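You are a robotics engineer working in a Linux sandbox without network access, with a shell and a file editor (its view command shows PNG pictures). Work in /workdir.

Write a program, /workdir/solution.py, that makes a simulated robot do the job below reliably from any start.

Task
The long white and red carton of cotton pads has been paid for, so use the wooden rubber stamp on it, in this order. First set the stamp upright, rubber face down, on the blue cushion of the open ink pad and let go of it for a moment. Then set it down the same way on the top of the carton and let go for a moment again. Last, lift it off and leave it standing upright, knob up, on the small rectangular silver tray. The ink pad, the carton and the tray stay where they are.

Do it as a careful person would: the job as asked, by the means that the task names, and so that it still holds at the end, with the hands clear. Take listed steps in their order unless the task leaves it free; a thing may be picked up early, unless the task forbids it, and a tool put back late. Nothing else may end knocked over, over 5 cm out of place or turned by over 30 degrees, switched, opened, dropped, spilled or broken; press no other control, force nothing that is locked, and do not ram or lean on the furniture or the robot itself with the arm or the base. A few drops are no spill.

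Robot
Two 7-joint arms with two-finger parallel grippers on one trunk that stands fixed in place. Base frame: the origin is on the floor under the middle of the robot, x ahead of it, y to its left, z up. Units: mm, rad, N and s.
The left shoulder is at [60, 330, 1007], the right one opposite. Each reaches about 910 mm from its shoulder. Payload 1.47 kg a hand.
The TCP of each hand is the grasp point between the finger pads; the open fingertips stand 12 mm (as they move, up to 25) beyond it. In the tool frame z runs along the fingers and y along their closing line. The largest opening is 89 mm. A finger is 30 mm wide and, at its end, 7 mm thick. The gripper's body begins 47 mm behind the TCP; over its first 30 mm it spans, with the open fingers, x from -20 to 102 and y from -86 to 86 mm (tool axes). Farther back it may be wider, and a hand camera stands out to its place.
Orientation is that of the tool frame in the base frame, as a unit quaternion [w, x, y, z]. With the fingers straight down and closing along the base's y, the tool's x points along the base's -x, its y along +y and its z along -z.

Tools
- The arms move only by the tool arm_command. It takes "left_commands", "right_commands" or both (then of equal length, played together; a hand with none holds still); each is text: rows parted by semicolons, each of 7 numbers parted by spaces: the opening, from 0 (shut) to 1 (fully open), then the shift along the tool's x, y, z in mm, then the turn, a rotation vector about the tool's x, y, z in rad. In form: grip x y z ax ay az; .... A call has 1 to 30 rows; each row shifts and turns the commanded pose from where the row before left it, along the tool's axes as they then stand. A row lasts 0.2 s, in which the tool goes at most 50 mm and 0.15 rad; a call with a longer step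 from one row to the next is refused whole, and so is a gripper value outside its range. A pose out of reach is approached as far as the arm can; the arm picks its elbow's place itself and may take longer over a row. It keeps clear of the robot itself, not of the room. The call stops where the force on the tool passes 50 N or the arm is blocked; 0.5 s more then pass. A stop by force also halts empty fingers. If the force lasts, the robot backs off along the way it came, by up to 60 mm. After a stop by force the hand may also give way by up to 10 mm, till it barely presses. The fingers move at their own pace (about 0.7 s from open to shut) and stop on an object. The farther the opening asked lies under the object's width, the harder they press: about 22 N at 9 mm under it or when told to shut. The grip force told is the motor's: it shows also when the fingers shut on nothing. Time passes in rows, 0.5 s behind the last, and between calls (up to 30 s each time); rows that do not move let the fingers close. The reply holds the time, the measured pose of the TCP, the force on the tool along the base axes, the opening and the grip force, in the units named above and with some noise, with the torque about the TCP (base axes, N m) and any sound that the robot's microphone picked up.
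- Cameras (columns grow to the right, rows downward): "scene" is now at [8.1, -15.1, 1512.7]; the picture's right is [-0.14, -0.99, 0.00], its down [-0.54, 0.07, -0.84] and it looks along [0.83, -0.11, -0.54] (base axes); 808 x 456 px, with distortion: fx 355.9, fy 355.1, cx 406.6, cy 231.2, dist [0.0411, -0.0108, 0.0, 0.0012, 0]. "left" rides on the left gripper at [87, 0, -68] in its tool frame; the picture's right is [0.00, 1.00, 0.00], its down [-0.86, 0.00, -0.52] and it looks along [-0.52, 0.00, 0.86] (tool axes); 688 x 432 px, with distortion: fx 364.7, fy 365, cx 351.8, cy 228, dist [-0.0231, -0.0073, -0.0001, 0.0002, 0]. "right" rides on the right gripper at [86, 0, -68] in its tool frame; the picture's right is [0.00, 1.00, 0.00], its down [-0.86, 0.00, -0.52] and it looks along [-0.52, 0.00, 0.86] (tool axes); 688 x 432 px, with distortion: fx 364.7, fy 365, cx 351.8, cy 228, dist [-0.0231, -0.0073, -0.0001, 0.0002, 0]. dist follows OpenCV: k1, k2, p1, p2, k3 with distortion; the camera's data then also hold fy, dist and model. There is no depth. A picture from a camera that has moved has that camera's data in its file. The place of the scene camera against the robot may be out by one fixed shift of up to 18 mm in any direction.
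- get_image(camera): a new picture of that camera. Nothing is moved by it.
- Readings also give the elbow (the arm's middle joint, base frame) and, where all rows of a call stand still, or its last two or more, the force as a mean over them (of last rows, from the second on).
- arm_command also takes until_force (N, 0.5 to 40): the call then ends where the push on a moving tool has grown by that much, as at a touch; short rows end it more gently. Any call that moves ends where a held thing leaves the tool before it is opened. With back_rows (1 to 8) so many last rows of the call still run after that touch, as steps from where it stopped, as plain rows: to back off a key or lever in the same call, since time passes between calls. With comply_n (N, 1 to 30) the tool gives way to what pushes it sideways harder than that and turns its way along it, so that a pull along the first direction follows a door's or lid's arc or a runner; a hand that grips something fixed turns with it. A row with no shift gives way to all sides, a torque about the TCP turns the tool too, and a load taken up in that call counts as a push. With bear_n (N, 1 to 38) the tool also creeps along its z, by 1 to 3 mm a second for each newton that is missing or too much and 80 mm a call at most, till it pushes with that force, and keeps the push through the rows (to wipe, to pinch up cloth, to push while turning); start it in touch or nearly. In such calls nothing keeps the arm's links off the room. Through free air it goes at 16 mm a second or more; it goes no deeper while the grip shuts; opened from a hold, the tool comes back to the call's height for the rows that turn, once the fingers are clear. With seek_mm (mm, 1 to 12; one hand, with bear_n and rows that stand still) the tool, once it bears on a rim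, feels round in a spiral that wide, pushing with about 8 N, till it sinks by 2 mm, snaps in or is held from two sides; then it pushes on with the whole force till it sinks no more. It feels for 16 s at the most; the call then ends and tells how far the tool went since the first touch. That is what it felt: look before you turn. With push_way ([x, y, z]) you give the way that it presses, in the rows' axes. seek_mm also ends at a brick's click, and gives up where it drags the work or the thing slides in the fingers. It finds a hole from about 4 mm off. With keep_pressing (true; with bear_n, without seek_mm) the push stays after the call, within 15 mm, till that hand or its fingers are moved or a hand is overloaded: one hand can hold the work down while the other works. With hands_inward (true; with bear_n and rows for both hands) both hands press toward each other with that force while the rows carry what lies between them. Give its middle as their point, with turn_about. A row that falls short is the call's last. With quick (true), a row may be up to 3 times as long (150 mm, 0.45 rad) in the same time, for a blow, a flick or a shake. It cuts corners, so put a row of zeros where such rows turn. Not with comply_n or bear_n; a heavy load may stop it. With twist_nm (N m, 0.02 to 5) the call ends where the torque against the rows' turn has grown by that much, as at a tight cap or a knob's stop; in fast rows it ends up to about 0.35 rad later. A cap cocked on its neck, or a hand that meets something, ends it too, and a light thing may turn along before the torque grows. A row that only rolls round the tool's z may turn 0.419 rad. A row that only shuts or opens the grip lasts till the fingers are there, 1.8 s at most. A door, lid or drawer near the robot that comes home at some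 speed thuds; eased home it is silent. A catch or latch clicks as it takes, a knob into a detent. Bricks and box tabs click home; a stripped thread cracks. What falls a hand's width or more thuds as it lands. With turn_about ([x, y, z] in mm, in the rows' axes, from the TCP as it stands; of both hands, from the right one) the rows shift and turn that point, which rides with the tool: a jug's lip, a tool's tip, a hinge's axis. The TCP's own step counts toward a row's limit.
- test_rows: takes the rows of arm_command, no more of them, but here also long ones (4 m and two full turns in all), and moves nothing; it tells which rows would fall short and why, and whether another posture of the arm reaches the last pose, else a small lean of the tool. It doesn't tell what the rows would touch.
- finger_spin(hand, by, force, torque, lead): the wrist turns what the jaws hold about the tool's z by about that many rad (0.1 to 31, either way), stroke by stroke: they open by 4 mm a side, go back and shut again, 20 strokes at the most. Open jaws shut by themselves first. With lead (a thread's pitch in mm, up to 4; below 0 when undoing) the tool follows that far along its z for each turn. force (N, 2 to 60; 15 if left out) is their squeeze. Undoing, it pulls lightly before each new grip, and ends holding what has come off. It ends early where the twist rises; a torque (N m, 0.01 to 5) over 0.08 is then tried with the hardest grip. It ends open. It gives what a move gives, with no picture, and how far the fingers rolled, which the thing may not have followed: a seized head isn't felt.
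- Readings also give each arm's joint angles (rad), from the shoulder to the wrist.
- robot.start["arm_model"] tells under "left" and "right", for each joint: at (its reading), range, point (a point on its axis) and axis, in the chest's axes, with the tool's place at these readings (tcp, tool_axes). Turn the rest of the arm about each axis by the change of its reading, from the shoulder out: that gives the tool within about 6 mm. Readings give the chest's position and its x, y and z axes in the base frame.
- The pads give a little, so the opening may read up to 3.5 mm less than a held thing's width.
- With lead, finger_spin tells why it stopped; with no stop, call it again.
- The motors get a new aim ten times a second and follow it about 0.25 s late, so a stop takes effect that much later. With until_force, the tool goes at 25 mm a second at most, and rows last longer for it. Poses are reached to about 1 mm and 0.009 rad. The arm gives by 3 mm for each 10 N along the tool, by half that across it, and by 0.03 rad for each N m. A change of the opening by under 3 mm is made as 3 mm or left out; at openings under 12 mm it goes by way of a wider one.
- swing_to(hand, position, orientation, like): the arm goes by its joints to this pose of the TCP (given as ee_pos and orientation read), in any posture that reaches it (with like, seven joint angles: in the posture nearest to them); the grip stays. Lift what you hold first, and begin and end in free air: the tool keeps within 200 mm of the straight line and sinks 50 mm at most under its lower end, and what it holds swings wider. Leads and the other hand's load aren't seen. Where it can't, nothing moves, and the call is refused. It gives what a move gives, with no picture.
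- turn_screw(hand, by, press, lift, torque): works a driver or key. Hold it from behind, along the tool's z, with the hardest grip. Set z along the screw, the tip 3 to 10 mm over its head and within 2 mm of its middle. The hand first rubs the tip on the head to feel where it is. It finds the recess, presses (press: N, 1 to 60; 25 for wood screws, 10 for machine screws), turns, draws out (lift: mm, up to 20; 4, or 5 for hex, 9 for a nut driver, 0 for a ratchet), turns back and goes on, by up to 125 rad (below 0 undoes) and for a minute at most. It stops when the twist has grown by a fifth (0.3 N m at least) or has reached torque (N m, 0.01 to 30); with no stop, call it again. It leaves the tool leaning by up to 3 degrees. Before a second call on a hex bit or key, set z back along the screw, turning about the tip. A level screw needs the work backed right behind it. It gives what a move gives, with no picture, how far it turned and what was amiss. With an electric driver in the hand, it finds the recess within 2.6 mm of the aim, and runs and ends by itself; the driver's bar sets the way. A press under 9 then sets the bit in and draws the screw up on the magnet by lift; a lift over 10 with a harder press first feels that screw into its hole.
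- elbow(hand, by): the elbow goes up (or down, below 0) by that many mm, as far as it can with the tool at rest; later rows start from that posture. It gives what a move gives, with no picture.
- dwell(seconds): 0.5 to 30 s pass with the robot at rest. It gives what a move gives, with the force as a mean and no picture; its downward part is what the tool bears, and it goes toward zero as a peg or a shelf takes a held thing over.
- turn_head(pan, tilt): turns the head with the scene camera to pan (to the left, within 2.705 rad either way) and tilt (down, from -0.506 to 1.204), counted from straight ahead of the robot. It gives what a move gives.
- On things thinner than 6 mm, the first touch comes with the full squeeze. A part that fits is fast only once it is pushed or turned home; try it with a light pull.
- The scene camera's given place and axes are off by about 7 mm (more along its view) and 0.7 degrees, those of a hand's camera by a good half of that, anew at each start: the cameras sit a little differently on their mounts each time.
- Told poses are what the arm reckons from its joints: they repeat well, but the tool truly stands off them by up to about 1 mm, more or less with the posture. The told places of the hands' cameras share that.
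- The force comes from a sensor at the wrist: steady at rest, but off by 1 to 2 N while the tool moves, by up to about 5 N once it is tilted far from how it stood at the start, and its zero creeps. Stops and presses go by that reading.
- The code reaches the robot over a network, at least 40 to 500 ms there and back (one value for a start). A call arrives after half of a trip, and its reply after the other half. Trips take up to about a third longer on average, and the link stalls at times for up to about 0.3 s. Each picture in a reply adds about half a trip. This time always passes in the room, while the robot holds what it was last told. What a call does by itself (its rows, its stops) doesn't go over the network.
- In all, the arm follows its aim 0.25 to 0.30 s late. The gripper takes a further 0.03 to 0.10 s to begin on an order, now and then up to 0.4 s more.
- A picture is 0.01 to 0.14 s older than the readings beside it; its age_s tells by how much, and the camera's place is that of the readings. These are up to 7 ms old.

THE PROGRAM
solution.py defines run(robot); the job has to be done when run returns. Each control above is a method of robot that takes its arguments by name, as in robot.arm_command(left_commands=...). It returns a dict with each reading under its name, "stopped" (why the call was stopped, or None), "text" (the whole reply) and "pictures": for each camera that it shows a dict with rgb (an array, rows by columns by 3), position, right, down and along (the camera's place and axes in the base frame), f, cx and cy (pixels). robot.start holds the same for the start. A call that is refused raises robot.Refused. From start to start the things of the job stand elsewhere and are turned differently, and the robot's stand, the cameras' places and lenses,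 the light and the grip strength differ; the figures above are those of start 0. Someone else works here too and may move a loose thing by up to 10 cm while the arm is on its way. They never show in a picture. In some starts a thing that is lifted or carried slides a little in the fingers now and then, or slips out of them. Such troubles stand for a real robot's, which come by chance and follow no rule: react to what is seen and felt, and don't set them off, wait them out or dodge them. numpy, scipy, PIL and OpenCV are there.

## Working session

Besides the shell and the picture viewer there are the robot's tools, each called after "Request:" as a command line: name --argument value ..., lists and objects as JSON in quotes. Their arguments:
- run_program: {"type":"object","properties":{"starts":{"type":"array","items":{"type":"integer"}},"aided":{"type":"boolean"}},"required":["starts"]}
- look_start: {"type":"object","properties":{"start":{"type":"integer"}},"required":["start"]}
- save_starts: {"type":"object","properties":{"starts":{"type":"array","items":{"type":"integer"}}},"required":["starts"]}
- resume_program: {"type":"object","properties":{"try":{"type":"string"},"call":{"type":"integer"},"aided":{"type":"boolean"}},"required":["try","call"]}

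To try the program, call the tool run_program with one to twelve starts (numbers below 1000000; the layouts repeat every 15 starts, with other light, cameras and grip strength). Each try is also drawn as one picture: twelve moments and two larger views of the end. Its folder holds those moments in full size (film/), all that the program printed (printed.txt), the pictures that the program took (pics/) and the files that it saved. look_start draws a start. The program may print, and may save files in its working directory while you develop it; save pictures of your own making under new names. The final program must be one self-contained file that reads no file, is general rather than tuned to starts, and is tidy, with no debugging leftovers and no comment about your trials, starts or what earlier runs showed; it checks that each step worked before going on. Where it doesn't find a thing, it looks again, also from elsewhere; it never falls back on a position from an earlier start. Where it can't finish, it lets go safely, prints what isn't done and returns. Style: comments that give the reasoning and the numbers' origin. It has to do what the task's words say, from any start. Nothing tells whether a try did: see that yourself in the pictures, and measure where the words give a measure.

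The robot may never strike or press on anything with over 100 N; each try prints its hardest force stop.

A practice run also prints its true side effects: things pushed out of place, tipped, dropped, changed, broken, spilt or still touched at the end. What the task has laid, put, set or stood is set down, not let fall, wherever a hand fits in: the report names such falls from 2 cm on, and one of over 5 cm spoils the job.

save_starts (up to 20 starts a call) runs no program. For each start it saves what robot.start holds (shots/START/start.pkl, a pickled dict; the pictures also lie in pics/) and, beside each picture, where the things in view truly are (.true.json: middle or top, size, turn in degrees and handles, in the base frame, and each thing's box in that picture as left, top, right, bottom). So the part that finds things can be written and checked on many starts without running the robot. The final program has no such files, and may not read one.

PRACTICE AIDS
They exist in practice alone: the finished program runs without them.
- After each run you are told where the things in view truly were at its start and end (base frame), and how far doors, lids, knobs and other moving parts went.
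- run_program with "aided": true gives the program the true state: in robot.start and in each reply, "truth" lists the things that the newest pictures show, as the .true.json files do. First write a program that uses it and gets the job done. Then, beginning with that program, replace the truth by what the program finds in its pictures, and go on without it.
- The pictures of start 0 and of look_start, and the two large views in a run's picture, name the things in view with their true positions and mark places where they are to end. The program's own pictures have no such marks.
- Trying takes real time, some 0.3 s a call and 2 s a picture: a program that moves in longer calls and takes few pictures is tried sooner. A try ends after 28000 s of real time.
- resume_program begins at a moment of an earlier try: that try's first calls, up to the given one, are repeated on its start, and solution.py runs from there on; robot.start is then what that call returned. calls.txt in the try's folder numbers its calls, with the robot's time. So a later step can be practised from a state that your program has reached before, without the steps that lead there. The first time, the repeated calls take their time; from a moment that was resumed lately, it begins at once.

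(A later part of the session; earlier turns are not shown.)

```bash
cd /workdir; cat src/b_vision.py; cat dev/tail.py; cat dev/show.sh
```

```text
# ------------------------------------------------------------------ vision

def fingertip(opening):
    """How far the fingertips stand beyond the TCP: they swing out as they shut."""
    return float(np.interp(opening, [0, 32, 62, 89], [25, 24.5, 20.4, 12]))


class Picture:
    """An undistorted picture as fields that can be read at points in space.

    Colours are logarithms of ratios, which shade and exposure hardly change:
    `warm` (green over blue) is about 0.35 on the table, 0.45 on the stamp and
    under 0.2 on white and silver; `red` is red over green.
    """

    def __init__(self, shot, shift=(0, 0, 0)):
        self.eye = np.asarray(shot['position'], float) + shift
        self.axes = np.array([shot['right'], shot['down'], shot['along']], float)
        self.lens = np.array([[shot['f'], 0, shot['cx']], [0, shot['fy'], shot['cy']], [0, 0, 1]])
        rgb = cv2.undistort(np.asarray(shot['rgb'], np.uint8), self.lens, np.asarray(shot['dist'], float))
        r, g, b = cv2.split(np.log(cv2.GaussianBlur(rgb.astype(np.float32), (0, 0), 1.0) + 8))
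        self.colour = cv2.merge([g, r - g, g - b, np.ones_like(g)])
        # An edge is kept as its doubled angle, so that its sign does not
        # matter, with a strength that levels off above the picture's grain.
        layers = cv2.merge([g, 2 * cv2.GaussianBlur(g - b, (0, 0), 0.8)])
        du, dv = cv2.Sobel(layers, -1, 1, 0), cv2.Sobel(layers, -1, 0, 1)
        uu, vv, uv = (du * du).sum(2), (dv * dv).sum(2), (du * dv).sum(2)
        grain = 3 * np.sqrt(np.median(uu + vv))
        size, nearby = np.sqrt(uu + vv) + 1e-6, np.ones((5, 5), np.uint8)
        edges = cv2.merge([uu - vv, 2 * uv]) / (size * (cv2.dilate(size, nearby) + grain))[..., None]
        size = cv2.dilate(np.hypot(du[..., 1], dv[..., 1]), nearby)
        warmer = cv2.merge([du[..., 1], dv[..., 1]]) / (size + grain)[..., None]
        sharp = np.dstack([edges, warmer]).astype(np.float32)
        # The blurred share lets a fit feel an edge from a few pixels off.
        self.edges = sharp + 1.3 * cv2.GaussianBlur(sharp, (0, 0), 3.0)

    def hide(self, points):
        """Disregard what lies behind the hull of these points."""
        mask = np.zeros(self.colour.shape[:2], np.uint8)
        cv2.fillConvexPoly(mask, cv2.convexHull(self.pixels(points).round().astype(np.int32)), 1)
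        self.colour[mask > 0] = 0
        self.edges[mask > 0] = 0

    def pixels(self, points):
        ray = (np.asarray(points, float) - self.eye) @ (self.lens @ self.axes).T
        return ray[..., :2] / np.maximum(ray[..., 2:], 1.0)

    def on_level(self, pixels, height):
        """Where the rays through these pixels come down to that height."""
        ray = np.c_[pixels, np.ones(len(pixels))] @ np.linalg.inv(self.lens @ self.axes).T
        return self.eye + ray * ((height - self.eye[2]) / np.minimum(ray[:, 2:], -1e-3))

    def spots(self, height, pitch, near, reach):
        """Points on that level, `pitch` pixels apart, that are in view and within
        an arm's length; with `near`, only those within `reach` of it."""
        rows, columns = self.colour.shape[:2]
        points = self.on_level(grid(np.arange(2, columns, pitch), np.arange(2, rows, pitch)), height)
        keep = np.hypot(points[:, 0] - 60, np.abs(points[:, 1]) - 330) < 950
        if near is not None:
            keep &= np.linalg.norm((points - near)[:, :2], axis=1) < reach
        return points[keep]

    @staticmethod
    def read(field, pixels):
        pixels = np.clip(pixels, -9, 9000).astype(np.float32)
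        # OpenCV takes maps of fewer than 2**15 rows.
        return np.concatenate([cv2.remap(field, pixels[i:i + 30000], None, cv2.INTER_LINEAR)
                               for i in range(0, len(pixels), 30000)])

    def colour_at(self, points):
        """Brightness, red, warm and whether the point is in view at all."""
        light, red, warm, seen = np.moveaxis(self.read(self.colour, self.pixels(points)), -1, 0)
        return light, red, warm, seen > 0.99

    def share_seen(self, points):
        return self.colour_at(np.reshape(points, (-1, *points.shape[-2:])))[3].mean(1).reshape(points.shape[:-2])

    def edge_at(self, points, along):
        """How well edges lie along these lines, how much warmer their right
        side is than their left, and whether they are in view."""
        pixels = self.pixels(points)
        u, v = np.moveaxis(unit(self.pixels(points + along) - pixels), -1, 0)
        field = self.read(self.edges, pixels)
        return (field[..., 0] * (v * v - u * u) - field[..., 1] * 2 * u * v,
                field[..., 3] * u - field[..., 2] * v, field[..., 0] != 0)


def placed(p, R, local):
    """Points of a thing for many poses at once: poses by points by 3."""
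    return p[:, None] + np.asarray(local, float) @ np.swapaxes(R, 1, 2)


def mean_where(values, weights):
    return (values * weights).sum(-1) / np.maximum(weights.sum(-1), 1e-6)


def climb(rate, start, spread, rounds=16, count=140):
    """The best rated pose near `start` and its rating, by an evolution strategy.

    `spread` tells how far to search in the three shifts and the three turns.
    """
    def poses(steps):
        return start.p + steps[:, :3], turn(steps[:, 3:]) @ start.R

    middle, cover = np.zeros(6), np.eye(6)
    spread = np.asarray(spread, float)
    for _ in range(rounds):
        trials = middle + RANDOM.normal(size=(count, 6)) @ np.linalg.cholesky(cover).T
        trials[0] = middle
        best = trials[np.argsort(-rate(*poses(trials * spread)))[:count // 10]]
        cover = 0.4 * cover + 0.6 * (best - middle).T @ (best - middle) / len(best) + 1e-6 * np.eye(6)
        middle = best.mean(0)
    p, R = poses(middle[None] * spread)
    return Pose(p[0], R[0]), float(rate(p, R)[0])


def best_fit(fits):
    """The best of these pairs of a pose and its rating; no pose if there are none."""
    return max(fits, key=lambda fit: fit[1], default=(None, 0.0))


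def peaks(places, ratings, apart, count):
    """Indices of the best rated places that lie well apart."""
    order, found = np.argsort(-ratings), []
    while len(order) and len(found) < count:
        found.append(order[0])
        order = order[np.linalg.norm(places[order] - places[order[0]], axis=1) > apart]
    return found


def line(a, b, count):
    """Points along a straight edge, each with the edge's direction."""
    a, b = np.array(a, float), np.array(b, float)
    share = (np.arange(count)[:, None] + 0.5) / count
    return np.hstack([a + share * (b - a), np.tile(unit(b - a), (count, 1))])


def outline(length, width, z, corner=0.0, pitch=7.0):
    """The four edges of a level rectangle of these half sizes."""
    x, y = length - corner, width - corner
    return np.vstack([line((-x, s * width, z), (x, s * width, z), int(2 * x / pitch)) for s in (-1, 1)]
                     + [line((s * length, -y, z), (s * length, y, z), int(2 * y / pitch)) for s in (-1, 1)])


def rate_lines(picture, p, R, lines):
    fit, _, seen = picture.edge_at(placed(p, R, lines[:, :3]), placed(0 * p, R, lines[:, 3:]))
    return fit, seen


def share_wooden(picture, points, weights=1.0):
    """How many of these points have the colour of wood, in light or in shade."""
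    _, red, warm, seen = picture.colour_at(points)
    return mean_where(ramp(warm, 0.05, 0.2) * ramp(-warm, -1.0, -0.8) * ramp(-red, -0.75, -0.55), seen * weights)


def knob_rim(picture, p, count=32):
    """The knob's outline as this camera sees it, running clockwise."""
    sight = p - picture.eye
    far = np.linalg.norm(sight, axis=1)[:, None, None]
    a = unit(np.cross(picture.axes[1], sight))[:, None]
    b = np.cross(unit(sight)[:, None], a)
    angle = np.linspace(0, 2 * np.pi, count, endpoint=False)[:, None]
    radius = KNOB * far / np.sqrt(np.maximum(far ** 2 - KNOB ** 2, 1))
    return p[:, None] + radius * (a * np.cos(angle) + b * np.sin(angle)), b * np.cos(angle) - a * np.sin(angle)


def rate_knob(picture, p, axis, count=32):
    """How well a round, wood-coloured knob fits there, and how much of it shows."""
    rim, along = knob_rim(picture, p, count)
    fit, warmer, seen = picture.edge_at(rim, along)
    # Where the knob runs into the neck it has no edge; the far side stands in.
    necked = ((rim - p[:, None]) * axis[:, None]).sum(-1) < -0.4 * KNOB
    fit = fit + np.maximum(warmer, -0.1)
    fit = np.where(necked, np.roll(fit, count // 2, 1), fit)
    # Each direction has a limited say: two strong straight edges make no knob.
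    eighths = np.tanh(fit.reshape(len(p), 8, -1).mean(2))
    ways = (eighths[:, :4] + eighths[:, 4:]) / 2
    wooden = share_wooden(picture, (0.8 * rim + 0.2 * p[:, None])[:, ::count // 8])
    return np.maximum(ways.mean(1) + ways.min(1), 0) / 2 * wooden, seen.mean(1)


# Edges of one wide-open finger in the tool frame, traced in pictures: the end,
# the outer side, and the end and far side of the inner face.
FINGER = np.vstack([line((13.7, 52.7, 11.5), (13.7, 47.9, 11.5), 6),
                    line((13.7, 53.6, -2.4), (13.7, 53.6, 10.0), 10),
                    line((9.9, 45.7, 11.0), (-12.8, 45.7, 11.0), 12),
                    line((-15.9, 45.7, 6.9), (-14.9, 45.7, -14.8), 12)])


def mount_shift(views):
    """How far a camera truly sits from its told place, in the tool frame.

    It is found from where the open fingers show, so that what is seen later is
    placed against the fingers to about a millimetre.
    """
    lines = np.vstack([FINGER, FINGER * [1, -1, 1, -1, 1, -1]])

    def rate(p, R):
        total = 0
        for picture, tool in views:
            fit, warmer, _ = picture.edge_at(placed(tool.points(p), tool.R @ R, lines[:, :3]),
                                             placed(0 * p, tool.R @ R, lines[:, 3:]))
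            total = total + (fit + warmer).mean(1)
        return total

    trials = grid(*[np.arange(-12, 12.1, 1.5)] * 3)
    best = trials[rate(trials, np.tile(np.eye(3), (len(trials), 1, 1))).argmax()]
    return -climb(rate, Pose(best, np.eye(3)), [1, 1, 1, 0, 0, 0.005])[0].p


def table_height(pairs):
    """The level on which two pictures from different places agree best."""
    def agreement(height):
        total = 0
        for a, b in pairs:
            points = a.on_level(grid(np.arange(20, 670, 4.0), np.arange(20, 280, 4.0)), height)[:, None]
            first, second = (each.read(each.edges, each.pixels(points))[..., :2] for each in (a, b))
            total += (first * second).sum()
        return total

    eye = pairs[0][0].eye[2]
    coarse = max(np.arange(eye - 650, eye - 250, 3.0), key=agreement)
    return float(max(coarse + np.arange(-3, 3.1, 0.5), key=agreement))


def patch(xs, ys, z=0.0):
    return np.array([(x, y, z) for x in xs for y in ys], float)


def ramp(value, low, high):
    return np.clip((value - low) / (high - low), 0, 1)


def rate_colours(picture, name, p, R, trust):
    """How well the colours fit the pad, carton or tray there: about 1 at best.

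    What is out of view has a small say, and counts as a match of `trust`.
    """
    def share(points, measure):
        *colours, seen = picture.colour_at(placed(p, R, points))
        return mean_where(np.where(seen, measure(*colours), trust), np.where(seen, 1.0, 0.3))

    def blue(light, red, warm):
        return ramp(-red - warm, 0.3, 0.55)

    def crimson(light, red, warm):
        return ramp(red - warm, 0.08, 0.28)     # glare fades it from over 1 to 0.3

    def white(light, red, warm):
        return ramp(-warm, -0.22, -0.1) * ramp(light, 4.6, 5.0) * (1 - blue(light, red, warm))

    def grey(light, red, warm):
        return ramp(-np.abs(warm - 0.1), -0.25, -0.14) * (1 - crimson(light, red, warm))

    if name == 'pad':       # a blue cushion in a dark rim
        inside = share(patch(np.linspace(-44, 44, 5), (-25, 0, 25)), blue)
        return inside * (1 - share(outline(57, 38, 2, pitch=22)[:, :3], blue))
    if name == 'carton':    # a red end, and white beyond it
        end = share(np.vstack([patch((-117, -97, -76, -55), (-19, 19)), patch((-118, -54), (0,))]), crimson)
        rest = share(patch(np.linspace(-43, 116, 7), (-19, 19)), white)
        return end * rest
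    # Glare and colour cast shift silver and wood alike, and the wood stays about 0.2 warmer.
    floor = patch(np.linspace(-52, 52, 5), (-32, 0, 32))
    silver = mean_where(*picture.colour_at(placed(p, R, floor))[2:])[:, None]
    around = share(outline(75, 55, -4, pitch=24)[:, :3], lambda light, red, warm: ramp(warm - silver, 0.06, 0.15))
    return share(floor, grey) * around


# The sharpest edges of each thing, in the frame of its face.
EDGES = {'pad': np.vstack([outline(50.3, 31.5, 0, 2, 4), outline(55, 36, 2, 3, 6)]),
         'carton': np.vstack([outline(122.5, 24, 0, 1, 6), line((-49, -22, 0), (-49, 22, 0), 8)]),
         'tray': outline(65, 45, 5, 12, 4)}


def fit_place(pictures, name, guess, spread, trust):
    """Fit colours and edges together, over the pictures that show the thing."""
    def rate(p, R):
        total, shown = 0, 0
        for picture in pictures:
            fit, seen = rate_lines(picture, p, R, EDGES[name])
            weight = seen.mean(1)
            total = total + weight * rate_colours(picture, name, p, R, trust) * (1 + mean_where(fit, seen)) / 2
            shown = shown + weight
        return total / np.maximum(shown, 0.4)

    return climb(rate, guess, spread, 12, 100)


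def find_place(pictures, name, table, near=None, reach=150.0):
    """Pose and rating of the pad's cushion, the carton's top or the tray's floor.

    With `near`, only the surroundings of that point are searched.
    """
    trust = 0.3     # low, so that what is out of view is not sought out
    height = table + FACE[name][2]
    turns = turn(np.arange(0, 2 * np.pi if name == 'carton' else np.pi, np.pi / 18)[:, None] * UP)
    guesses = []
    for picture in pictures:
        spots = picture.spots(height, 6.0, near, reach)
        spots = spots[np.unique((spots / 8).round(), axis=0, return_index=True)[1]]
        if len(spots):      # bare wood need not be tried
            spots = spots[picture.colour_at(spots[:, None])[2][:, 0] < 0.3]
        if not len(spots):
            continue
        p, R = np.repeat(spots, len(turns), 0), np.tile(turns, (len(spots), 1, 1))
        rating = rate_colours(picture, name, p, R, trust)
        guesses += [Pose(p[i], R[i]) for i in peaks(p, rating, 25, 3) if rating[i] > 0.3]
    # One picture alone cannot tell the height.
    spread = [5, 5, 3 if len(pictures) > 1 else 0, 0, 0, 0.08]
    return best_fit(fit_place(pictures, name, guess, spread, trust) for guess in guesses)


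def block_edges(pitch=4.5):
    """Points along the block's edges: place, direction, and both faces' normals."""
    normals = np.vstack([np.eye(3), -np.eye(3)])
    rows = []
    for i, a in enumerate(normals):
        for b in normals[:i]:
            along = np.cross(a, b)
            if along.any():
                middle, half = BLOCK_AT + (a + b) * BLOCK, along * (BLOCK - 1.5)
                points = line(middle - half, middle + half, int(2 * np.abs(half).max() / pitch))
                rows += [[*point, *a, *b] for point in points]
    return np.array(rows)


BLOCK_EDGES = block_edges()
# Points on the block's wooden faces (top, long sides, ends), in shares of its half sizes.
BLOCK_WOOD = np.vstack([grid((-0.7, 0.7), (-0.4, 0.4), (1,)), grid((-0.7, 0.7), (-1, 1), (0,)),
                        grid((-1, 1), (0,), (0,))])


def rate_stamp(pictures, p, R):
    """How well the outlines of knob, neck and block fit: about 1 at best."""
    total, shown = 0, 0
    for picture in pictures:
        knob, seen = rate_knob(picture, p, R[:, :, 2])
        eye = ((picture.eye - p)[:, None] @ R)        # in the stamp's frame
        sight = BLOCK_EDGES[:, :3] - eye
        first, second = [-(unit(sight) * BLOCK_EDGES[:, k:k + 3]).sum(-1) for k in (6, 9)]
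        # Two edges of a face seen edge-on are one in the picture and count once.
        outer, crease = first * second < 0, ramp(np.minimum(first, second), 0.1, 0.4)
        side = unit(np.cross(UP, eye))
        z, radius = np.array(NECK).T[:, :, None]
        slope = np.gradient(radius, z[:, 0], axis=0)
        points = np.concatenate([eye + sight] + [z * UP + s * radius * side for s in (1, -1)], 1)
        along = np.concatenate([0 * sight + BLOCK_EDGES[:, 3:6]] + [-s * UP - slope * side for s in (1, -1)], 1)
        neck = np.ones((len(p), 2 * len(NECK)))
        facing = np.hstack([outer + crease, neck])
        inward = np.hstack([outer * np.sign(second), neck])
        ray = unit(points - eye)
        clear = (np.linalg.norm(np.cross(ray, points), axis=-1) > KNOB + 1) | ((ray * points).sum(-1) < 0)
        length = np.linalg.norm(np.cross(ray, along), axis=-1)
        back = np.swapaxes(R, 1, 2)
        fit, warmer, _ = picture.edge_at(p[:, None] + points @ back, along @ back)
        weight = facing * clear * length
        fit = np.tanh(1.3 * fit + 0.5 * np.maximum(inward * warmer, -0.1))
        # Between a sum and a mean, so that neither much nor little outline is favoured.
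        lines = (fit * weight).sum(1) / (0.5 * weight.sum(1) + 35)
        # Without a look at the block's colour, the rim of the pad would pass for one.
        wood = BLOCK_AT + BLOCK_WOOD * BLOCK
        squareness = np.maximum((unit(eye - wood) * np.trunc(BLOCK_WOOD)).sum(-1), 0)
        wooden = 0.4 + 0.6 * ramp(share_wooden(picture, placed(p, R, wood), squareness), 0.1, 0.6)
        total = total + seen * (knob + 0.1) * np.maximum(lines + 0.1, 0) * wooden
        shown = shown + seen
    return total / (shown + 0.15)


HEADINGS = turn(np.arange(0, 2 * np.pi, np.pi / 36)[:, None] * UP)
# The ways the stamp rests on a level top, each as its knob's height and its
# turns. It lies on the block's long side, or on the short side with the knob down.
STANDING = FOOT, HEADINGS[:36]
LYING = KNOB, np.concatenate([HEADINGS @ turn([np.pi / 2, 0, 0]), HEADINGS @ turn([0, np.pi / 2 + 0.31, 0])])


def resting_way(stamp):
    """The stamp's own direction that would point up, were it to settle on a level top."""
    on_end = LYING[1][-1, 2]
    ways = np.array([UP, (0, 1, 0), (0, -1, 0), on_end, on_end * (-1, 1, 1)])
    return ways[(ways @ stamp.R[2]).argmax()]


def fit_stamp(pictures, guess):
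    """The best fit near a guess. Close to a way in which the stamp rests on a
    level top, it is taken to rest so, which is more exact than the fit."""
    def rate(p, R):
        return rate_stamp(pictures, p, R)

    spread = np.array([2, 2, 3, 0.05, 0.05, 0.05])
    pose, rating = climb(rate, climb(rate, guess, spread, 12)[0], spread / 2, 10)
    up = pose.R @ resting_way(pose)
    if up[2] < np.cos(0.14):
        return pose, rating
    level = Pose(pose.p, Rotation.align_vectors(UP, up)[0].as_matrix() @ pose.R)
    return climb(rate, level, [1, 1, 1.5, 0, 0, 0.03], 8, 100)


def find_stamp(pictures, levels, near=None, reach=130.0, ways=(STANDING, LYING)):
    """Pose and rating of the stamp, resting on one of these levels."""
    guesses = []
    for picture in pictures:
        for level in levels:
            for height, turns in ways:
                spots = picture.spots(level + height, 3.0, near, reach)
                if not len(spots):
                    continue
                for i in peaks(spots, rate_knob(picture, spots, 0 * spots, 16)[0], 8, 5):
                    rating = rate_stamp([picture], np.tile(spots[i], (len(turns), 1)), turns)
                    guesses.append((rating.max(), Pose(spots[i], turns[rating.argmax()])))
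    guesses.sort(key=lambda guess: -guess[0])
    fits = [climb(lambda p, R: rate_stamp(pictures, p, R), guess, [2.5, 2.5, 2, 0, 0, 0.08], 8, 100)
            for _, guess in guesses[:8]]
    fits.sort(key=lambda fit: -fit[1])
    return best_fit(fit_stamp(pictures, pose) for pose, _ in fits[:2])


def table_front(pictures, table, nearest):
    """The x of the table's front edge: the clearest long line at the table's
    height between the robot and the nearest thing that stands on it."""
    xs = np.arange(nearest - 300, nearest, 1.0)
    points = patch(xs, np.arange(-500, 500, 10.0), table).reshape(len(xs), -1, 3)
    step = 0
    for picture in pictures:
        (near, *_, near_seen), (far, *_, far_seen) = (picture.colour_at(points + [s, 0, 0]) for s in (-3, 3))
        step = step + (np.clip(far - near, -0.3, 0.3) * near_seen * far_seen).sum(1)
    return float(xs[np.abs(step).argmax()])


# ======================= development only =======================
import builtins, json, time, traceback
def print(*a):
    builtins.print(*a, file=open('log.txt', 'a'))
    if a and not str(a[0]).startswith(' '): builtins.print(*a)
def _r(v, n=0): return np.round(np.asarray(v, float), n).tolist()
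def _pose(P): return None if P is None else (_r(P.p, 1), 'yaw', round(float(np.degrees(np.arctan2(P.R[1, 0], P.R[0, 0]))), 1), 'lean', round(float(np.degrees(np.arccos(np.clip(P.R[2, 2], -1, 1)))), 1))
_call = Arm.call
def call(self, control, **kw):
    try: return _call(self, control, **kw)
    finally:
        r = self.readings; T = self.pose
        extra = [l for l in r['text'].split('\n') if l and not l.startswith(('time_s', 'left_', 'right_', 'chest', 'head', 'left joints', 'right joints'))]
        n = kw.get(self.side + '_commands', '').count(';') + 1
        print(f"  {r['time_s']:6.1f} {self.side[0]} {control[:5]}{n} {[k for k in kw if k in ('until_force', 'bear_n')] or ''} p={_r(T.p, 1)} h{np.degrees(heading_of(T)):.0f} t{np.degrees(tilt_of(T)):.0f} F={_r(self.reading('ft_force'), 1)} w={self.reading('grip_width')} g={self.reading('finger_force')} q={_r(self.reading('joint angles'), 2)}", str(extra)[:200] if extra else '')
Arm.call = call
_meta = []
_shot = Arm.shot
def shot(self):
    r = self.robot.get_image(camera=self.side)
    keep = [t for t in r.get('truth', []) if t['name'] in ('rubber stamp', 'ink pad', 'cotton pad carton', 'silver tray')]
    _meta.append(dict(cam=self.side, tag=traceback.extract_stack()[-3].name, truth=keep, width=float(self.reading('grip_width')), pos=_r(self.pose.p, 2), quat=_r(self.reading('orientation'), 4), mount=_r(self.mount, 2),
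                      load=None if self.load is None else [self.load.p.tolist(), self.load.R.tolist()]))
    json.dump(_meta, open('meta.json', 'w'))
    print('   pic', len(_meta) + 2, _meta[-1]['tag'], [(t['name'][:6], t.get('centre', t.get('top')), t['yaw'], t.get('tilt')) for t in keep if t['name'] != 'ink pad' or 'top' in t] or '')
    return r['pictures'][self.side], self.pose
Arm.shot = shot
def _spy(name, show):
    f = globals()[name]
    def g(*a, **k):
        t = time.process_time(); out = f(*a, **k); print('    ', name, show(a, out), f'{time.process_time() - t:.1f}s'); return out
    globals()[name] = g
_spy('find_stamp', lambda a, o: (len(a[0]), _pose(o[0]), round(o[1], 2)))
_spy('find_place', lambda a, o: (a[1], len(a[0]), _pose(o[0]), round(o[1], 2)))
_spy('mount_shift', lambda a, o: _r(o, 1))
_spy('table_height', lambda a, o: o)
_spy('table_front', lambda a, o: (o, a[1]))
_un = Job.refit
def refit(self, name, pictures):
    face = self.room.places[name]
    found, rating = fit_place(pictures, name, face, [4, 4, 0, 0, 0, 0.025], trust=0.8)
    out = _un(self, name, pictures); print('     refit', name, out, round(rating, 2), _r(found.p - face.p, 1), _r(found.p, 1)); return out
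Job.refit = refit
def can_follow(self, path, _f=Arm.can_follow):
    out = _f(self, path); print('     can_follow', len(path), out); return out
Arm.can_follow = can_follow
_acc = Job.accept_stamp
def accept_stamp(self, fit, picture):
    print('     accept', _pose(fit[0]), round(fit[1], 2), fit[0] and round(float(rate_stamp([picture], fit[0].p[None], fit[0].R[None])[0]), 2))
    return _acc(self, fit, picture)
Job.accept_stamp = accept_stamp
_take = Job.take
def take(self, step, levels):
    a, b = self.stamp @ step.grip, step.goal @ step.grip
    print(f"  TAKE {step.arm.side} cost {step.cost:.1f} tilt {np.degrees(tilt_of(a)):.0f}/{np.degrees(tilt_of(b)):.0f} roll {np.degrees(step.arm.roll(a)):.0f}/{np.degrees(step.arm.roll(b)):.0f} goal {_pose(step.goal)}")
    return _take(self, step, levels)
Job.take = take
#!/bin/bash
# usage: show.sh run from to : compact log
sed -n "$2,$3p" /workdir/runs/$1/log.txt | grep -v can_follow | sed 's/, (.ink pa.*//; s/ g=[0-9.]*//; s/(right hand)//; s/(left hand)//; s/the force on the tool changed.*/FORCE/; s/the held thing left.*/LEFT/; s/\.0\b//g; s/, /,/g' | if [ -z "$4" ]; then sed 's/ q=\[[^]]*\]//'; else cat; fi | cut -c1-170
```

```bash
cd /workdir; grep -n "slipped\|did not\|not where\|met nothing\|stands on\|has moved" runs/023_start215/log.txt; n=$(grep -n "slipped" runs/023_start215/log.txt | head -1 | cut -d: -f1); dev/show.sh 023_start215 $((n-14)) $((n+85))
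```

```text
49:The stamp stands on the ink pad.
64:The stamp has slipped out of the right hand.
85:The stamp is not where it was expected.
114:The stamp met nothing to stand on.
159:The stamp stands on the carton.
188:The stamp stands on the tray.
  TAKE right cost 1.5 tilt 15/15 roll 44/-34 goal ([667,-604.1,925.7],'yaw',-126.7,'lean',0)
    92.8 r swing1  p=[622.3,-83.6,1022.7] h70 t15 F=[0,0.1,0.2] w=61.9 
   pic 14 take [('rubber',[636,-48,853],2,0)
     find_stamp (1,([634.8,-47.1,869.8],'yaw',1.6,'lean',0),0.51) 1.6s
     accept ([634.8,-47.1,869.8],'yaw',1.6,'lean',0) 0.51 0.51
    97 r arm_c4  p=[627.8,-63.9,929.9] h70 t15 F=[-0.1,0,0] w=61.9 
   pic 15 take [('rubber',[636,-48,853],2,0)
     accept ([635.6,-47.8,876.4],'yaw',2.1,'lean',0) 0.55 0.58
    99.4 r arm_c2  p=[631.9,-62,924.4] h70 t15 F=[0.2,0,0.6] w=47.9 
   102.7 r arm_c12 ['until_force'] p=[634.9,-47.2,869.6] h70 t15 F=[-0.2,0,0.5] w=47.9 
   104.5 r arm_c1  p=[634.9,-47.6,869.8] h71 t15 F=[-0.3,0.4,0.7] w=30.8 
   106.1 r arm_c4  p=[635.4,-47.3,906.5] h70 t15 F=[0,0,-0.3] w=30.8 
   110.7 r arm_c28  p=[713.7,-389.3,938.9] h-8 t15 F=[0.2,0,-0.2] w=0 ['stopped in row 18 : LEFT
The stamp has slipped out of the right hand.
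   112.4 r arm_c1  p=[713.8,-389.4,939] h-8 t15 F=[-0.1,-0.1,0.2] w=61.9 
   114 r arm_c4  p=[690,-385.7,1026.1] h-8 t15 F=[0.1,0,0.1] w=62.4 
   115.6 r swing1  p=[643.5,-458.7,1041.9] h-0 t31 F=[-0.3,0.2,0.2] w=61.9 
   pic 16 look_down_on [('rubber',[666,-351,816],-48,89)
   118.5 r swing1  p=[643.7,-320.1,1041.4] h0 t31 F=[-0.1,0,0.2] w=61.9 
   pic 17 look_down_on [('rubber',[666,-351,816],-48,89)
     find_stamp (2,([650.5,-363.9,815.3],'yaw',-47.7,'lean',90),0.58) 5.7s
   127.6 r swing1  p=[597.7,-673.4,1042] h0 t31 F=[-0.2,0.1,0.3] w=61.9 
   pic 18 look_down_on [('rubber',[666,-351,816],-48,89)
   129.6 r swing1  p=[596.8,-533.5,1041.7] h-0 t31 F=[-0.4,-0.2,0.8] w=61.9 
   pic 19 look_down_on [('rubber',[666,-351,816],-48,89)
     refit carton True 1.11 [-0.6,-0.5,0] [666.4,-604.6,863.7]
  TAKE right cost 10.9 tilt 22/68 roll -134/-13 goal ([666.4,-604.6,925.7],'yaw',53.4,'lean',0)
   135 r swing1  p=[608,-402.1,1022.2] h-137 t22 F=[-0.1,-0.1,0.3] w=61.9 
   pic 20 take [('rubber',[666,-351,816],-48,89)
     find_stamp (1,([652,-364.7,809.7],'yaw',-48.2,'lean',90),0.69) 1.4s
     accept ([652,-364.8,809.9],'yaw',-48.1,'lean',90) 0.69 0.69
   139 r arm_c5  p=[632,-383.3,889.6] h-138 t22 F=[-0.2,-0.2,0.6] w=62.4 
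   pic 21 take [('rubber',[626,-315,816],-47,89)
     accept ([652,-364.8,810],'yaw',-48.1,'lean',90) 0.38 0.02
The stamp is not where it was expected.
   142.1 r arm_c5  p=[606,-405.5,1021.5] h-138 t22 F=[-0.4,0,-0.1] w=61.9 
   145.8 r swing1  p=[581.8,-435,1041.4] h0 t31 F=[0.1,0.1,0.3] w=61.9 
   pic 22 look_down_on [('rubber',[608,-299,816],-48,89)
   147.9 r swing1  p=[581.7,-294.5,1041.9] h-0 t31 F=[-0.1,0.1,0.3] w=61.9 
   pic 23 look_down_on [('rubber',[608,-299,816],-48,89)
     find_stamp (2,([593.9,-311.4,817.9],'yaw',-47.6,'lean',90),0.6) 6.0s
   156.6 r swing1  p=[596.6,-675.1,1040.9] h-0 t31 F=[-0.1,-0.2,0.3] w=61.9 
   pic 24 look_down_on [('rubber',[608,-299,816],-48,89)
   158.7 r swing1  p=[596.5,-534.3,1041.5] h0 t31 F=[0,-0.3,0.6] w=61.9 
   pic 25 look_down_on [('rubber',[608,-299,816],-48,89)
     refit carton True 1.12 [-0.2,0.2,0] [666.2,-604.4,863.7]
  TAKE right cost 10.7 tilt 16/74 roll -140/-12 goal ([666.2,-604.4,925.7],'yaw',53.4,'lean',0)
   163.6 r swing1  p=[563.3,-338.9,1021.8] h-138 t16 F=[0,-0.1,0.1] w=61.9 
   pic 26 take [('rubber',[608,-299,816],-48,89)
     find_stamp (1,([594,-313,809.4],'yaw',-48.1,'lean',90),0.69) 1.3s
     accept ([594,-313,809.3],'yaw',-48,'lean',90) 0.69 0.69
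   167.4 r arm_c5  p=[580.2,-326.6,891.5] h-138 t16 F=[-0.2,0,0.6] w=62.4 
   pic 27 take [('rubber',[608,-299,816],-48,89)
     accept ([592.9,-312.8,814.2],'yaw',-48.3,'lean',90) 0.67 0.67
   169.7 r arm_c3  p=[581.5,-322.4,880.8] h-138 t16 F=[0.5,0.2,0.3] w=47.9 
   172.8 r arm_c11 ['until_force'] p=[593.2,-313.5,828.2] h-138 t16 F=[-0.2,0.3,0.9] w=47.9 
   174.2 r arm_c1  p=[593.3,-313.7,828.4] h-138 t16 F=[0,-0.3,1.4] w=31.1 
   176.2 r arm_c6  p=[593.1,-313,892.8] h-138 t16 F=[0,0,0] w=30.8 
   183.3 r arm_c29  p=[653.9,-596.1,961.7] h-37 t74 F=[0.1,0.2,-0.5] w=30.8 
   184.3 r arm_c1 ['until_force'] p=[655,-596.4,959] h-37 t74 F=[0.2,0.3,-0.2] w=30.8 
   190.9 r arm_c27 ['until_force'] p=[654.7,-595.9,919.9] h-36 t75 F=[-0.1,0.1,0.7] w=30.8 ["stopped in row 27 : FORCE
   193.3 r arm_c8 ['bear_n'] p=[653.8,-595.7,913.7] h-36 t75 F=[0.2,0.1,1.6] w=30.8 
The stamp met nothing to stand on.
   195.1 r arm_c4  p=[654,-595.5,960] h-36 t75 F=[-0.1,0.3,-0.4] w=30.8 
   202.1 r arm_c29  p=[592.7,-314.3,894.5] h-138 t16 F=[0.1,0.3,0] w=30.8 
   204.6 r arm_c7 ['until_force'] p=[593.7,-313.3,865.4] h-138 t16 F=[0.1,0.1,0.4] w=30.8 ["stopped in row 7 : FORCE
   206 r arm_c30 ['until_force'] p=[593.6,-313.4,865.3] h-138 t16 F=[0.3,0.1,0.3] w=30.8 ["stopped in row 3 : FORCE
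   208.4 r arm_c8 ['bear_n'] p=[593.2,-314.1,864.1] h-138 t16 F=[-3.1,-0.7,5.4] w=30.8 
   210.1 r arm_c1  p=[593.4,-314,864.1] h-138 t16 F=[0.2,0.2,0] w=62.4 
   212.3 r dwell1  p=[593.4,-314,864.2] h-138 t16 F=[0.1,0.4,0] w=62.4 
   214.6 r arm_c7  p=[575.1,-330.1,1018.7] h-138 t16 F=[-0.1,0.2,-0.1] w=61.9 
   218.3 r swing1  p=[571.8,-383.1,1041.4] h-0 t31 F=[0,0.2,0.2] w=62.4 
   pic 28 look_down_on [('rubber',[592,-316,816],-46,89)
   220.4 r swing1  p=[571.2,-243.2,1041.8] h-0 t31 F=[-0.3,0.5,0.4] w=62.4 
   pic 29 look_down_on [('rubber',[592,-316,816],-46,89)
     find_stamp (2,([578,-328.7,813.6],'yaw',-45.7,'lean',100.4),0.52) 5.8s
   229.1 r swing1  p=[596.1,-675.8,1042.3] h-0 t31 F=[-0.2,0.5,0.3] w=62.4 
   pic 30 look_down_on [('rubber',[592,-316,816],-46,89)
   231.1 r swing1  p=[595.6,-534.7,1041.8] h-0 t31 F=[0.2,0.7,0.3] w=62.4 
   pic 31 look_down_on [('rubber',[592,-316,816],-46,89)
     refit carton True 1.11 [-0.7,0.7,0] [665.6,-603.8,863.7]
  TAKE right cost 12.4 tilt 22/79 roll -127/-9 goal ([665.6,-603.7,925.7],'yaw',53.4,'lean',0)
   235.5 r swing1  p=[543.4,-374.4,1022] h-127 t22 F=[0,0.4,0.4] w=62.4 
   pic 32 take [('rubber',[592,-316,816],-46,89)
     find_stamp (1,([578.3,-329.9,810],'yaw',-46,'lean',90),0.7) 1.2s
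     accept ([578.3,-329.8,809.9],'yaw',-46,'lean',90) 0.7 0.7
   239.3 r arm_c5  p=[567.5,-335.5,893] h-126 t12 F=[-0.1,0.3,0.3] w=62.4 
   pic 33 take [('rubber',[592,-316,816],-46,89)
     accept ([577.4,-330.5,813.8],'yaw',-46,'lean',90) 0.71 0.69
   241.8 r arm_c3  p=[568.9,-334.7,882.5] h-126 t11 F=[-0.2,0.2,0.1] w=48.4 
   244.9 r arm_c11 ['until_force'] p=[577.8,-328.2,828.6] h-126 t11 F=[0.2,0.2,0.1] w=48.4 
   246.3 r arm_c1  p=[577.8,-328.3,828.7] h-126 t11 F=[-0.5,0.4,0.2] w=30.8 
   248.3 r arm_c6  p=[577.6,-328.5,894.3] h-126 t11 F=[-0.1,0.4,-0.6] w=30.8 
   255.1 r arm_c28  p=[653.4,-595.8,960] h-33 t79 F=[0.4,0.7,-0.4] w=30.5 
   256.1 r arm_c1 ['until_force'] p=[652.1,-595.8,956.5] h-33 t79 F=[0.4,0.5,-0.3] w=30.5 
   262 r arm_c27 ['until_force'] p=[653.7,-595.6,922.2] h-33 t79 F=[0.8,0.1,0.6] w=30.5 ["stopped in row 26 : FORCE
```

```bash
cd /workdir; n=$(grep -n "slipped" runs/023_start214/log.txt | head -1 | cut -d: -f1); dev/show.sh 023_start214 $((n-12)) $((n+90))
```

```text
   pic 9 take [('rubber',[662,-235,839],-167,0)
     find_stamp (1,([661.7,-235.6,860.4],'yaw',12.6,'lean',0),0.47) 1.2s
     accept ([661.7,-235.5,860.4],'yaw',12.7,'lean',0) 0.47 0.47
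    52 r arm_c4  p=[627.9,-229.1,916.6] h-10 t30 F=[-0.1,-0.4,0] w=62.2 
   pic 10 take [('rubber',[662,-235,839],-167,0)
     accept ([661.5,-235.7,861.2],'yaw',12.8,'lean',0) 0.49 0.44
    54.6 r arm_c4  p=[633.6,-232.1,902.4] h-9 t30 F=[0,-0.4,-0.2] w=48.1 
    57.6 r arm_c11 ['until_force'] p=[662.3,-235.5,854.7] h-9 t30 F=[0.2,-0.3,-0.4] w=48.1 
    58.7 r arm_c1  p=[662.3,-235.4,854.7] h-9 t30 F=[0.1,-0.3,0.1] w=30.3 
    60.1 r arm_c3  p=[661.6,-235.8,888.5] h-9 t30 F=[0,-0.2,-0.6] w=30.3 
    63.8 r arm_c17  p=[720.4,23.6,904.3] h35 t29 F=[0.4,-0.8,0.3] w=0 ['stopped in row 14 : LEFT
The stamp has slipped out of the right hand.
    65.3 r arm_c1  p=[720,23.8,904.3] h35 t29 F=[0,-0.6,0.1] w=62.5 
    67 r arm_c5  p=[684.1,-1.8,1019.3] h35 t29 F=[0.1,-0.5,0.1] w=62.5 
    69.2 r swing1  p=[450.1,-420.5,1150.4] h0 t15 F=[-0.1,-0.4,0] w=62.5 
    72.2 l swing1  p=[650.9,-46.5,1038.7] h0 t31 F=[-0.1,0,-0.3] w=88.8 
   pic 11 look_down_on [('rubber',[685,3,816],-151,89)
    74.7 l swing1  p=[650.2,92.1,1038.8] h0 t31 F=[0,0.1,-0.3] w=88.8 
   pic 12 look_down_on [('rubber',[685,3,816],-151,89)
     find_stamp (2,([674.7,23,819.6],'yaw',-151,'lean',90),0.7) 4.8s
    81.8 l swing1  p=[632.1,24.2,1038.9] h0 t31 F=[-0.1,0,-0.3] w=88.8 
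   pic 13 look_down_on [('rubber',[685,3,816],-151,89)
    84.2 l swing1  p=[632.3,161.4,1038.6] h-0 t31 F=[-0.2,0.1,-0.4] w=88.8 
   pic 14 look_down_on [('rubber',[685,3,816],-151,89)
     refit pad True 1.15 [-0.4,1.2,0] [701.8,94.2,812.7]
  TAKE left cost 12.5 tilt 22/68 roll 136/10 goal ([701.8,94.1,874.7],'yaw',79.7,'lean',0)
    88.2 l swing1  p=[656.1,76.9,1018.6] h109 t22 F=[0.5,-0.1,-0.1] w=88.8 
   pic 15 take [('rubber',[685,3,816],-151,89)
     find_stamp (1,([674.3,17.3,809.9],'yaw',-151.8,'lean',90),0.65) 1.5s
     accept ([674.3,17.3,809.9],'yaw',-151.8,'lean',90) 0.65 0.65
    92.3 l arm_c5  p=[665.6,43.9,890.4] h108 t22 F=[0.4,-0.3,0.3] w=62.2 
   pic 16 take [('rubber',[685,3,816],-151,89)
     accept ([673.9,20.7,815.4],'yaw',-151,'lean',90) 0.63 0.56
    94.4 l arm_c2  p=[667.5,40.6,880.6] h109 t22 F=[0.4,-0.1,-0.1] w=48.1 
    97.3 l arm_c11 ['until_force'] p=[672.7,25.4,842.6] h109 t22 F=[0.2,-0.7,1.9] w=48.1 ["stopped in row 11 : FORCE
The left hand did not arrive: stopped in row 11 : FORCE
    98.5 l arm_c1  p=[671.5,25.8,841.6] h109 t22 F=[0.5,-0.2,0.1] w=62.2 
   100.6 l arm_c7  p=[660.2,58.4,1017.9] h109 t22 F=[0.5,-0.2,-0.4] w=62.2 
   103 l swing1  p=[631.6,24.5,1038.8] h-0 t31 F=[-0.2,0.2,-0.3] w=62.2 
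   pic 17 look_down_on [('rubber',[685,3,816],-151,89)
   105.4 l swing1  p=[631.7,163.1,1039.1] h-0 t31 F=[-0.1,0.2,-0.4] w=62.2 
   pic 18 look_down_on [('rubber',[685,3,816],-151,89)
     refit pad True 1.15 [2.9,1.1,0] [704.7,95.3,812.7]
  TAKE left cost 11.1 tilt 22/68 roll 136/-1 goal ([704.7,95.2,874.7],'yaw',69.3,'lean',0)
   109.5 l swing1  p=[655.5,74.7,1018.5] h109 t22 F=[0.3,0,0.1] w=62.2 
   pic 19 take [('rubber',[685,3,816],-151,89)
     find_stamp (1,([674.1,14,806.5],'yaw',-149.5,'lean',90),0.66) 1.7s
     accept ([674.1,14,806.5],'yaw',-149.5,'lean',90) 0.66 0.66
   113.6 l arm_c5  p=[664.9,38.9,887.7] h111 t23 F=[0.5,-0.1,0.1] w=62.2 
   pic 20 take [('rubber',[685,3,816],-151,89)
     accept ([674.1,18.4,813.6],'yaw',-150.3,'lean',90) 0.63 0.58
   115.7 l arm_c2  p=[666.2,38.7,878.5] h110 t21 F=[0.3,-0.1,0.1] w=48.1 
   118.7 l arm_c11 ['until_force'] p=[673.8,23.2,841.9] h110 t22 F=[0.3,-0.9,2.1] w=48.1 ["stopped in row 11 : FORCE
The left hand did not arrive: stopped in row 11 : FORCE
   119.8 l arm_c1  p=[672.9,24.7,840.7] h110 t22 F=[0.3,-0.2,-0.2] w=62.2 
   122.2 l arm_c8  p=[661,56.5,1018.2] h109 t22 F=[0.2,-0.3,-0.2] w=62.2 
   124.6 l swing1  p=[634.6,25.2,1038.1] h-0 t31 F=[0,0.2,-0.4] w=62.2 
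   pic 21 look_down_on [('rubber',[685,3,816],-151,89)
   127 l swing1  p=[634.8,164.1,1038.5] h0 t31 F=[0,0,-0.2] w=62.2 
   pic 22 look_down_on [('rubber',[685,3,816],-151,89)
     refit pad True 1.15 [5.2,4.7,0] [709.9,99.9,812.7]
  TAKE left cost 11.3 tilt 16/74 roll 137/0 goal ([709.8,99.9,874.7],'yaw',70.8,'lean',0)
   131.2 l swing1  p=[660.7,56.8,1018.8] h110 t16 F=[0.3,-0.2,0] w=62.2 
   pic 23 take [('rubber',[685,3,816],-151,89)
     find_stamp (1,([673.9,14.7,806.3],'yaw',-150.1,'lean',90),0.64) 1.7s
     accept ([673.9,14.7,806.3],'yaw',-150.1,'lean',90) 0.64 0.64
   135.3 l arm_c5  p=[666.5,32.9,887.8] h110 t16 F=[0.3,-0.2,0.3] w=62.2 
   pic 24 take [('rubber',[685,3,816],-151,89)
     accept ([673.5,18.7,814.2],'yaw',-150.5,'lean',90) 0.6 0.53
   137.3 l arm_c2  p=[668.4,32.9,881] h110 t16 F=[0.4,0,-0.1] w=48.1 
   140.2 l arm_c11 ['until_force'] p=[673.2,18.4,828.1] h110 t16 F=[0.4,-0.2,-0.2] w=48.1 
   141.6 l arm_c1  p=[673.3,18.6,828.2] h110 t16 F=[0.1,-0.4,0.2] w=30.7 
   143.7 l arm_c7  p=[673.7,17.8,907] h110 t16 F=[0.1,-0.1,-0.2] w=30.3 
   144.8 l arm_c30  p=[676,19.5,906.3] h109 t15 F=[0.2,-0.1,-0.3] w=0 ['stopped in row 1 : LEFT
The stamp has slipped out of the left hand.
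   146.1 l arm_c1  p=[676.5,19.2,906.3] h109 t15 F=[0,-0.1,0] w=62.2 
   148 l arm_c5  p=[669.8,42.1,1019.1] h109 t15 F=[0.2,-0.1,-0.1] w=62.2 
   150.4 l swing1  p=[620.8,-50.8,1039.3] h-0 t31 F=[-0.1,0,-0.4] w=62.5 
   pic 25 look_down_on [('rubber',[675,-7,816],174,89)
   152.9 l swing1  p=[621,88.5,1038.8] h0 t31 F=[0,0.1,-0.5] w=62.2 
   pic 26 look_down_on [('rubber',[675,-7,816],174,89)
     find_stamp (2,([674,-27.8,814.7],'yaw',-5.1,'lean',90),0.64) 4.6s
   159.9 l swing1  p=[640.3,30.3,1039] h0 t31 F=[0,0.2,-0.6] w=62.2 
   pic 27 look_down_on [('rubber',[675,-7,816],174,89)
   162.3 l swing1  p=[639.9,168.7,1038.7] h-0 t31 F=[-0.3,0,-0.5] w=62.2 
   pic 28 look_down_on [('rubber',[675,-7,816],174,89)
     refit pad True 1.16 [0.5,2.1,0] [710.3,102.1,812.7]
   165.4 l swing1  p=[450.4,420.1,1150.2] h0 t15 F=[-0.2,-0.2,-0.2] w=62.2 
  TAKE right cost 10.8 tilt 16/74 roll -121/-41 goal ([710.3,102.1,874.7],'yaw',83.2,'lean',0)
   168.8 r swing1  p=[670.7,-68.7,1018.1] h-95 t16 F=[0.2,-0.1,-0.1] w=62.5 
   pic 29 take [('rubber',[675,-7,816],174,89)
     find_stamp (1,([673.7,-26.8,813.7],'yaw',-4.8,'lean',90),0.66) 1.6s
     accept ([673.7,-26.8,813.7],'yaw',-4.8,'lean',90) 0.66 0.66
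   173.1 r arm_c5  p=[671.1,-45.4,896.3] h-95 t16 F=[0.4,-0.3,0.3] w=62.5 
   pic 30 take [('rubber',[675,-7,816],174,89)
     accept ([673.5,-28.3,816.6],'yaw',-5,'lean',90) 0.71 0.67
   175.4 r arm_c3  p=[672.5,-43.5,883.2] h-95 t16 F=[0.1,-0.3,0.6] w=48.5 
   178.4 r arm_c11 ['until_force'] p=[674.4,-28.4,830.7] h-95 t16 F=[-0.1,-0.3,0.2] w=48.5 
   179.7 r arm_c1  p=[674.1,-28.2,830.5] h-95 t16 F=[-0.3,0,0.7] w=31.1 
   181.6 r arm_c6  p=[674.2,-28.8,890.7] h-95 t16 F=[0.1,0,-0.2] w=31.1 
```

```bash
cd /workdir; n=$(grep -n "has moved" runs/023_start220/log.txt | head -1 | cut -d: -f1); dev/show.sh 023_start220 $((n-14)) $((n+45))
```

```text
   115.1 r arm_c1  p=[761.6,-604.9,917.1] h2 t30 F=[-0.1,-1.2,-0.1] w=61.9 
   117.2 r dwell1  p=[761.6,-604.9,917.2] h2 t30 F=[-0.2,-1.2,-0.1] w=61.9 
   118.8 r arm_c4  p=[726.1,-605.9,973.5] h2 t30 F=[-0.1,-1.2,-0.3] w=61.9 
   pic 17 look_back [('rubber',[763,-605,901],87,0)
   120.8 r arm_c5  p=[686.7,-608.8,1046.9] h2 t30 F=[-0.2,-1.4,0] w=61.9 
   pic 18 look_back [('rubber',[763,-605,901],87,0)
     find_stamp (2,([762.4,-605.1,920.9],'yaw',87.4,'lean',0),0.47) 4.1s
     refit carton True 1.12 [-0.1,0.3,0] [762.1,-604.4,862.4]
The stamp stands on the carton.
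  TAKE right cost 5.5 tilt 52/52 roll -49/13 goal ([640.7,315.2,866.4],'yaw',-141.3,'lean',0)
   128.9 r swing1  p=[722.6,-494.1,1044.4] h-70 t52 F=[0,-0.1,0.6] w=61.9 
   pic 19 take [('rubber',[763,-605,901],87,0)
     find_stamp (1,([764.9,-607.5,916.2],'yaw',78,'lean',124.7),0.55) 1.1s
     accept ([764.9,-607.5,916.2],'yaw',78,'lean',124.7) 0.55 0.55
The stamp has moved.
   133.5 r swing1  p=[449.8,-420,1149.9] h-0 t15 F=[-0.3,-0.7,0.3] w=61.9 
   136.1 l swing1  p=[576.6,259.2,1040.1] h0 t31 F=[-0.5,0.4,1.1] w=88.8 
   pic 20 look_down_on [('rubber',[763,-605,901],87,0)
   138.7 l swing1  p=[577.1,398.3,1040] h-0 t31 F=[-0.4,0,1.3] w=88.8 
   pic 21 look_down_on [('rubber',[763,-605,901],87,0)
     refit tray True 1.12 [-0.5,-1,0] [645.9,328.1,804.4]
   143.4 l swing1  p=[450.4,419.4,1149.8] h0 t15 F=[0,0,0.3] w=88.8 
  TAKE right cost 20.2 tilt 42/57 roll -47/12 goal ([626.8,180,816.3],'yaw',-140,'lean',107.8)
   146.2 r swing1  p=[726.1,-507.9,1061.1] h-68 t42 F=[0,0,0.1] w=61.9 
   pic 22 take [('rubber',[763,-605,901],87,0)
     find_stamp (1,([764.7,-608.5,912.4],'yaw',84.8,'lean',0),0.48) 1.2s
     accept ([763.1,-603.1,925.9],'yaw',78.7,'lean',130.5) 0.52 0.52
   150 r arm_c3  p=[747.6,-560.5,998.3] h-71 t36 F=[-0.1,0,0.4] w=61.9 
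   pic 23 take [('rubber',[763,-605,901],87,0)
     accept ([763.5,-604.8,920.4],'yaw',81.4,'lean',131.6) 0.41 0.28
The stamp is not where it was expected.
   153.1 r arm_c4  p=[730.4,-510.8,1069.7] h-71 t36 F=[-0.2,0.1,0.6] w=61.9 
   156.3 r swing1  p=[692.8,-673.3,1040.2] h0 t31 F=[-0.9,-1.8,0.1] w=61.9 
   pic 24 look_down_on [('rubber',[763,-605,901],87,0)
   157.9 r swing1  p=[693.2,-532.9,1039.9] h-0 t31 F=[-0.5,-0.8,-0.3] w=61.9 
   pic 25 look_down_on [('rubber',[763,-605,901],87,0)
     find_stamp (2,([762.1,-604.1,924.2],'yaw',88.1,'lean',0),0.53) 3.4s
  TAKE right cost 6.2 tilt 52/52 roll -39/5 goal ([640.1,314.2,866.4],'yaw',-158.8,'lean',0)
   165.1 r swing1  p=[702.9,-502.2,1047.9] h-60 t52 F=[0.3,-0.4,0.3] w=61.9 
   pic 26 take [('rubber',[763,-605,901],87,0)
     find_stamp (1,([763.7,-605.1,921.3],'yaw',87.1,'lean',0),0.53) 1.3s
     accept ([763.6,-605,921.5],'yaw',87.1,'lean',0) 0.53 0.53
   169.2 r arm_c4  p=[736.8,-556.2,958.8] h-61 t52 F=[0.1,-0.6,0.1] w=61.9 
   pic 27 take [('rubber',[763,-605,901],87,0)
     accept ([762.9,-604.7,922.6],'yaw',87.4,'lean',0) 0.53 0.47
   171.2 r arm_c3  p=[741.8,-566.8,950.8] h-61 t52 F=[0.2,-0.4,0.2] w=48 
   174.3 r arm_c12 ['until_force'] p=[763.4,-605,917.4] h-61 t52 F=[0,-0.7,0.5] w=48 
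   176.4 r arm_c1  p=[763.3,-604.9,917.4] h-60 t52 F=[-0.1,-0.5,0.3] w=30.8 
   177.7 r arm_c3  p=[763.5,-605.1,951.8] h-61 t52 F=[0.1,-0.4,-0.5] w=30.8 
   184.7 r arm_c30  p=[709.6,31.9,900.7] h19 t30 F=[-0.2,-1.4,-0.8] w=30.8 
   188.7 r arm_c16  p=[637.5,314.6,902.4] h53 t52 F=[0.2,-2.2,-1.6] w=30.8 
   pic 28 deliver [('rubber',[637,315,886],-159,0)
     refit tray True 0.81 [2.1,4.2,0] [648,332.3,804.4]
   190.4 r arm_c3 ['until_force'] p=[639,321.8,894.3] h48 t52 F=[0,-1.9,-1.2] w=30.8 
   196.1 r arm_c27 ['until_force'] p=[638.8,322,859] h48 t52 F=[0.3,-2.1,-0.2] w=30.8 ["stopped in row 25 : FORCE
   198.4 r arm_c8 ['bear_n'] p=[639,322,859] h48 t52 F=[0.1,-1.4,2.9] w=30.8 
   200.1 r arm_c1  p=[638.9,322,859] h48 t52 F=[0.1,-2.1,-0.9] w=61.9 
   202.3 r dwell1  p=[638.9,322,859] h48 t52 F=[0.1,-2.1,-0.9] w=61.9 
   204 r arm_c4  p=[601.8,281.2,897.4] h48 t52 F=[-0.2,-1.9,-0.8] w=61.9 
```

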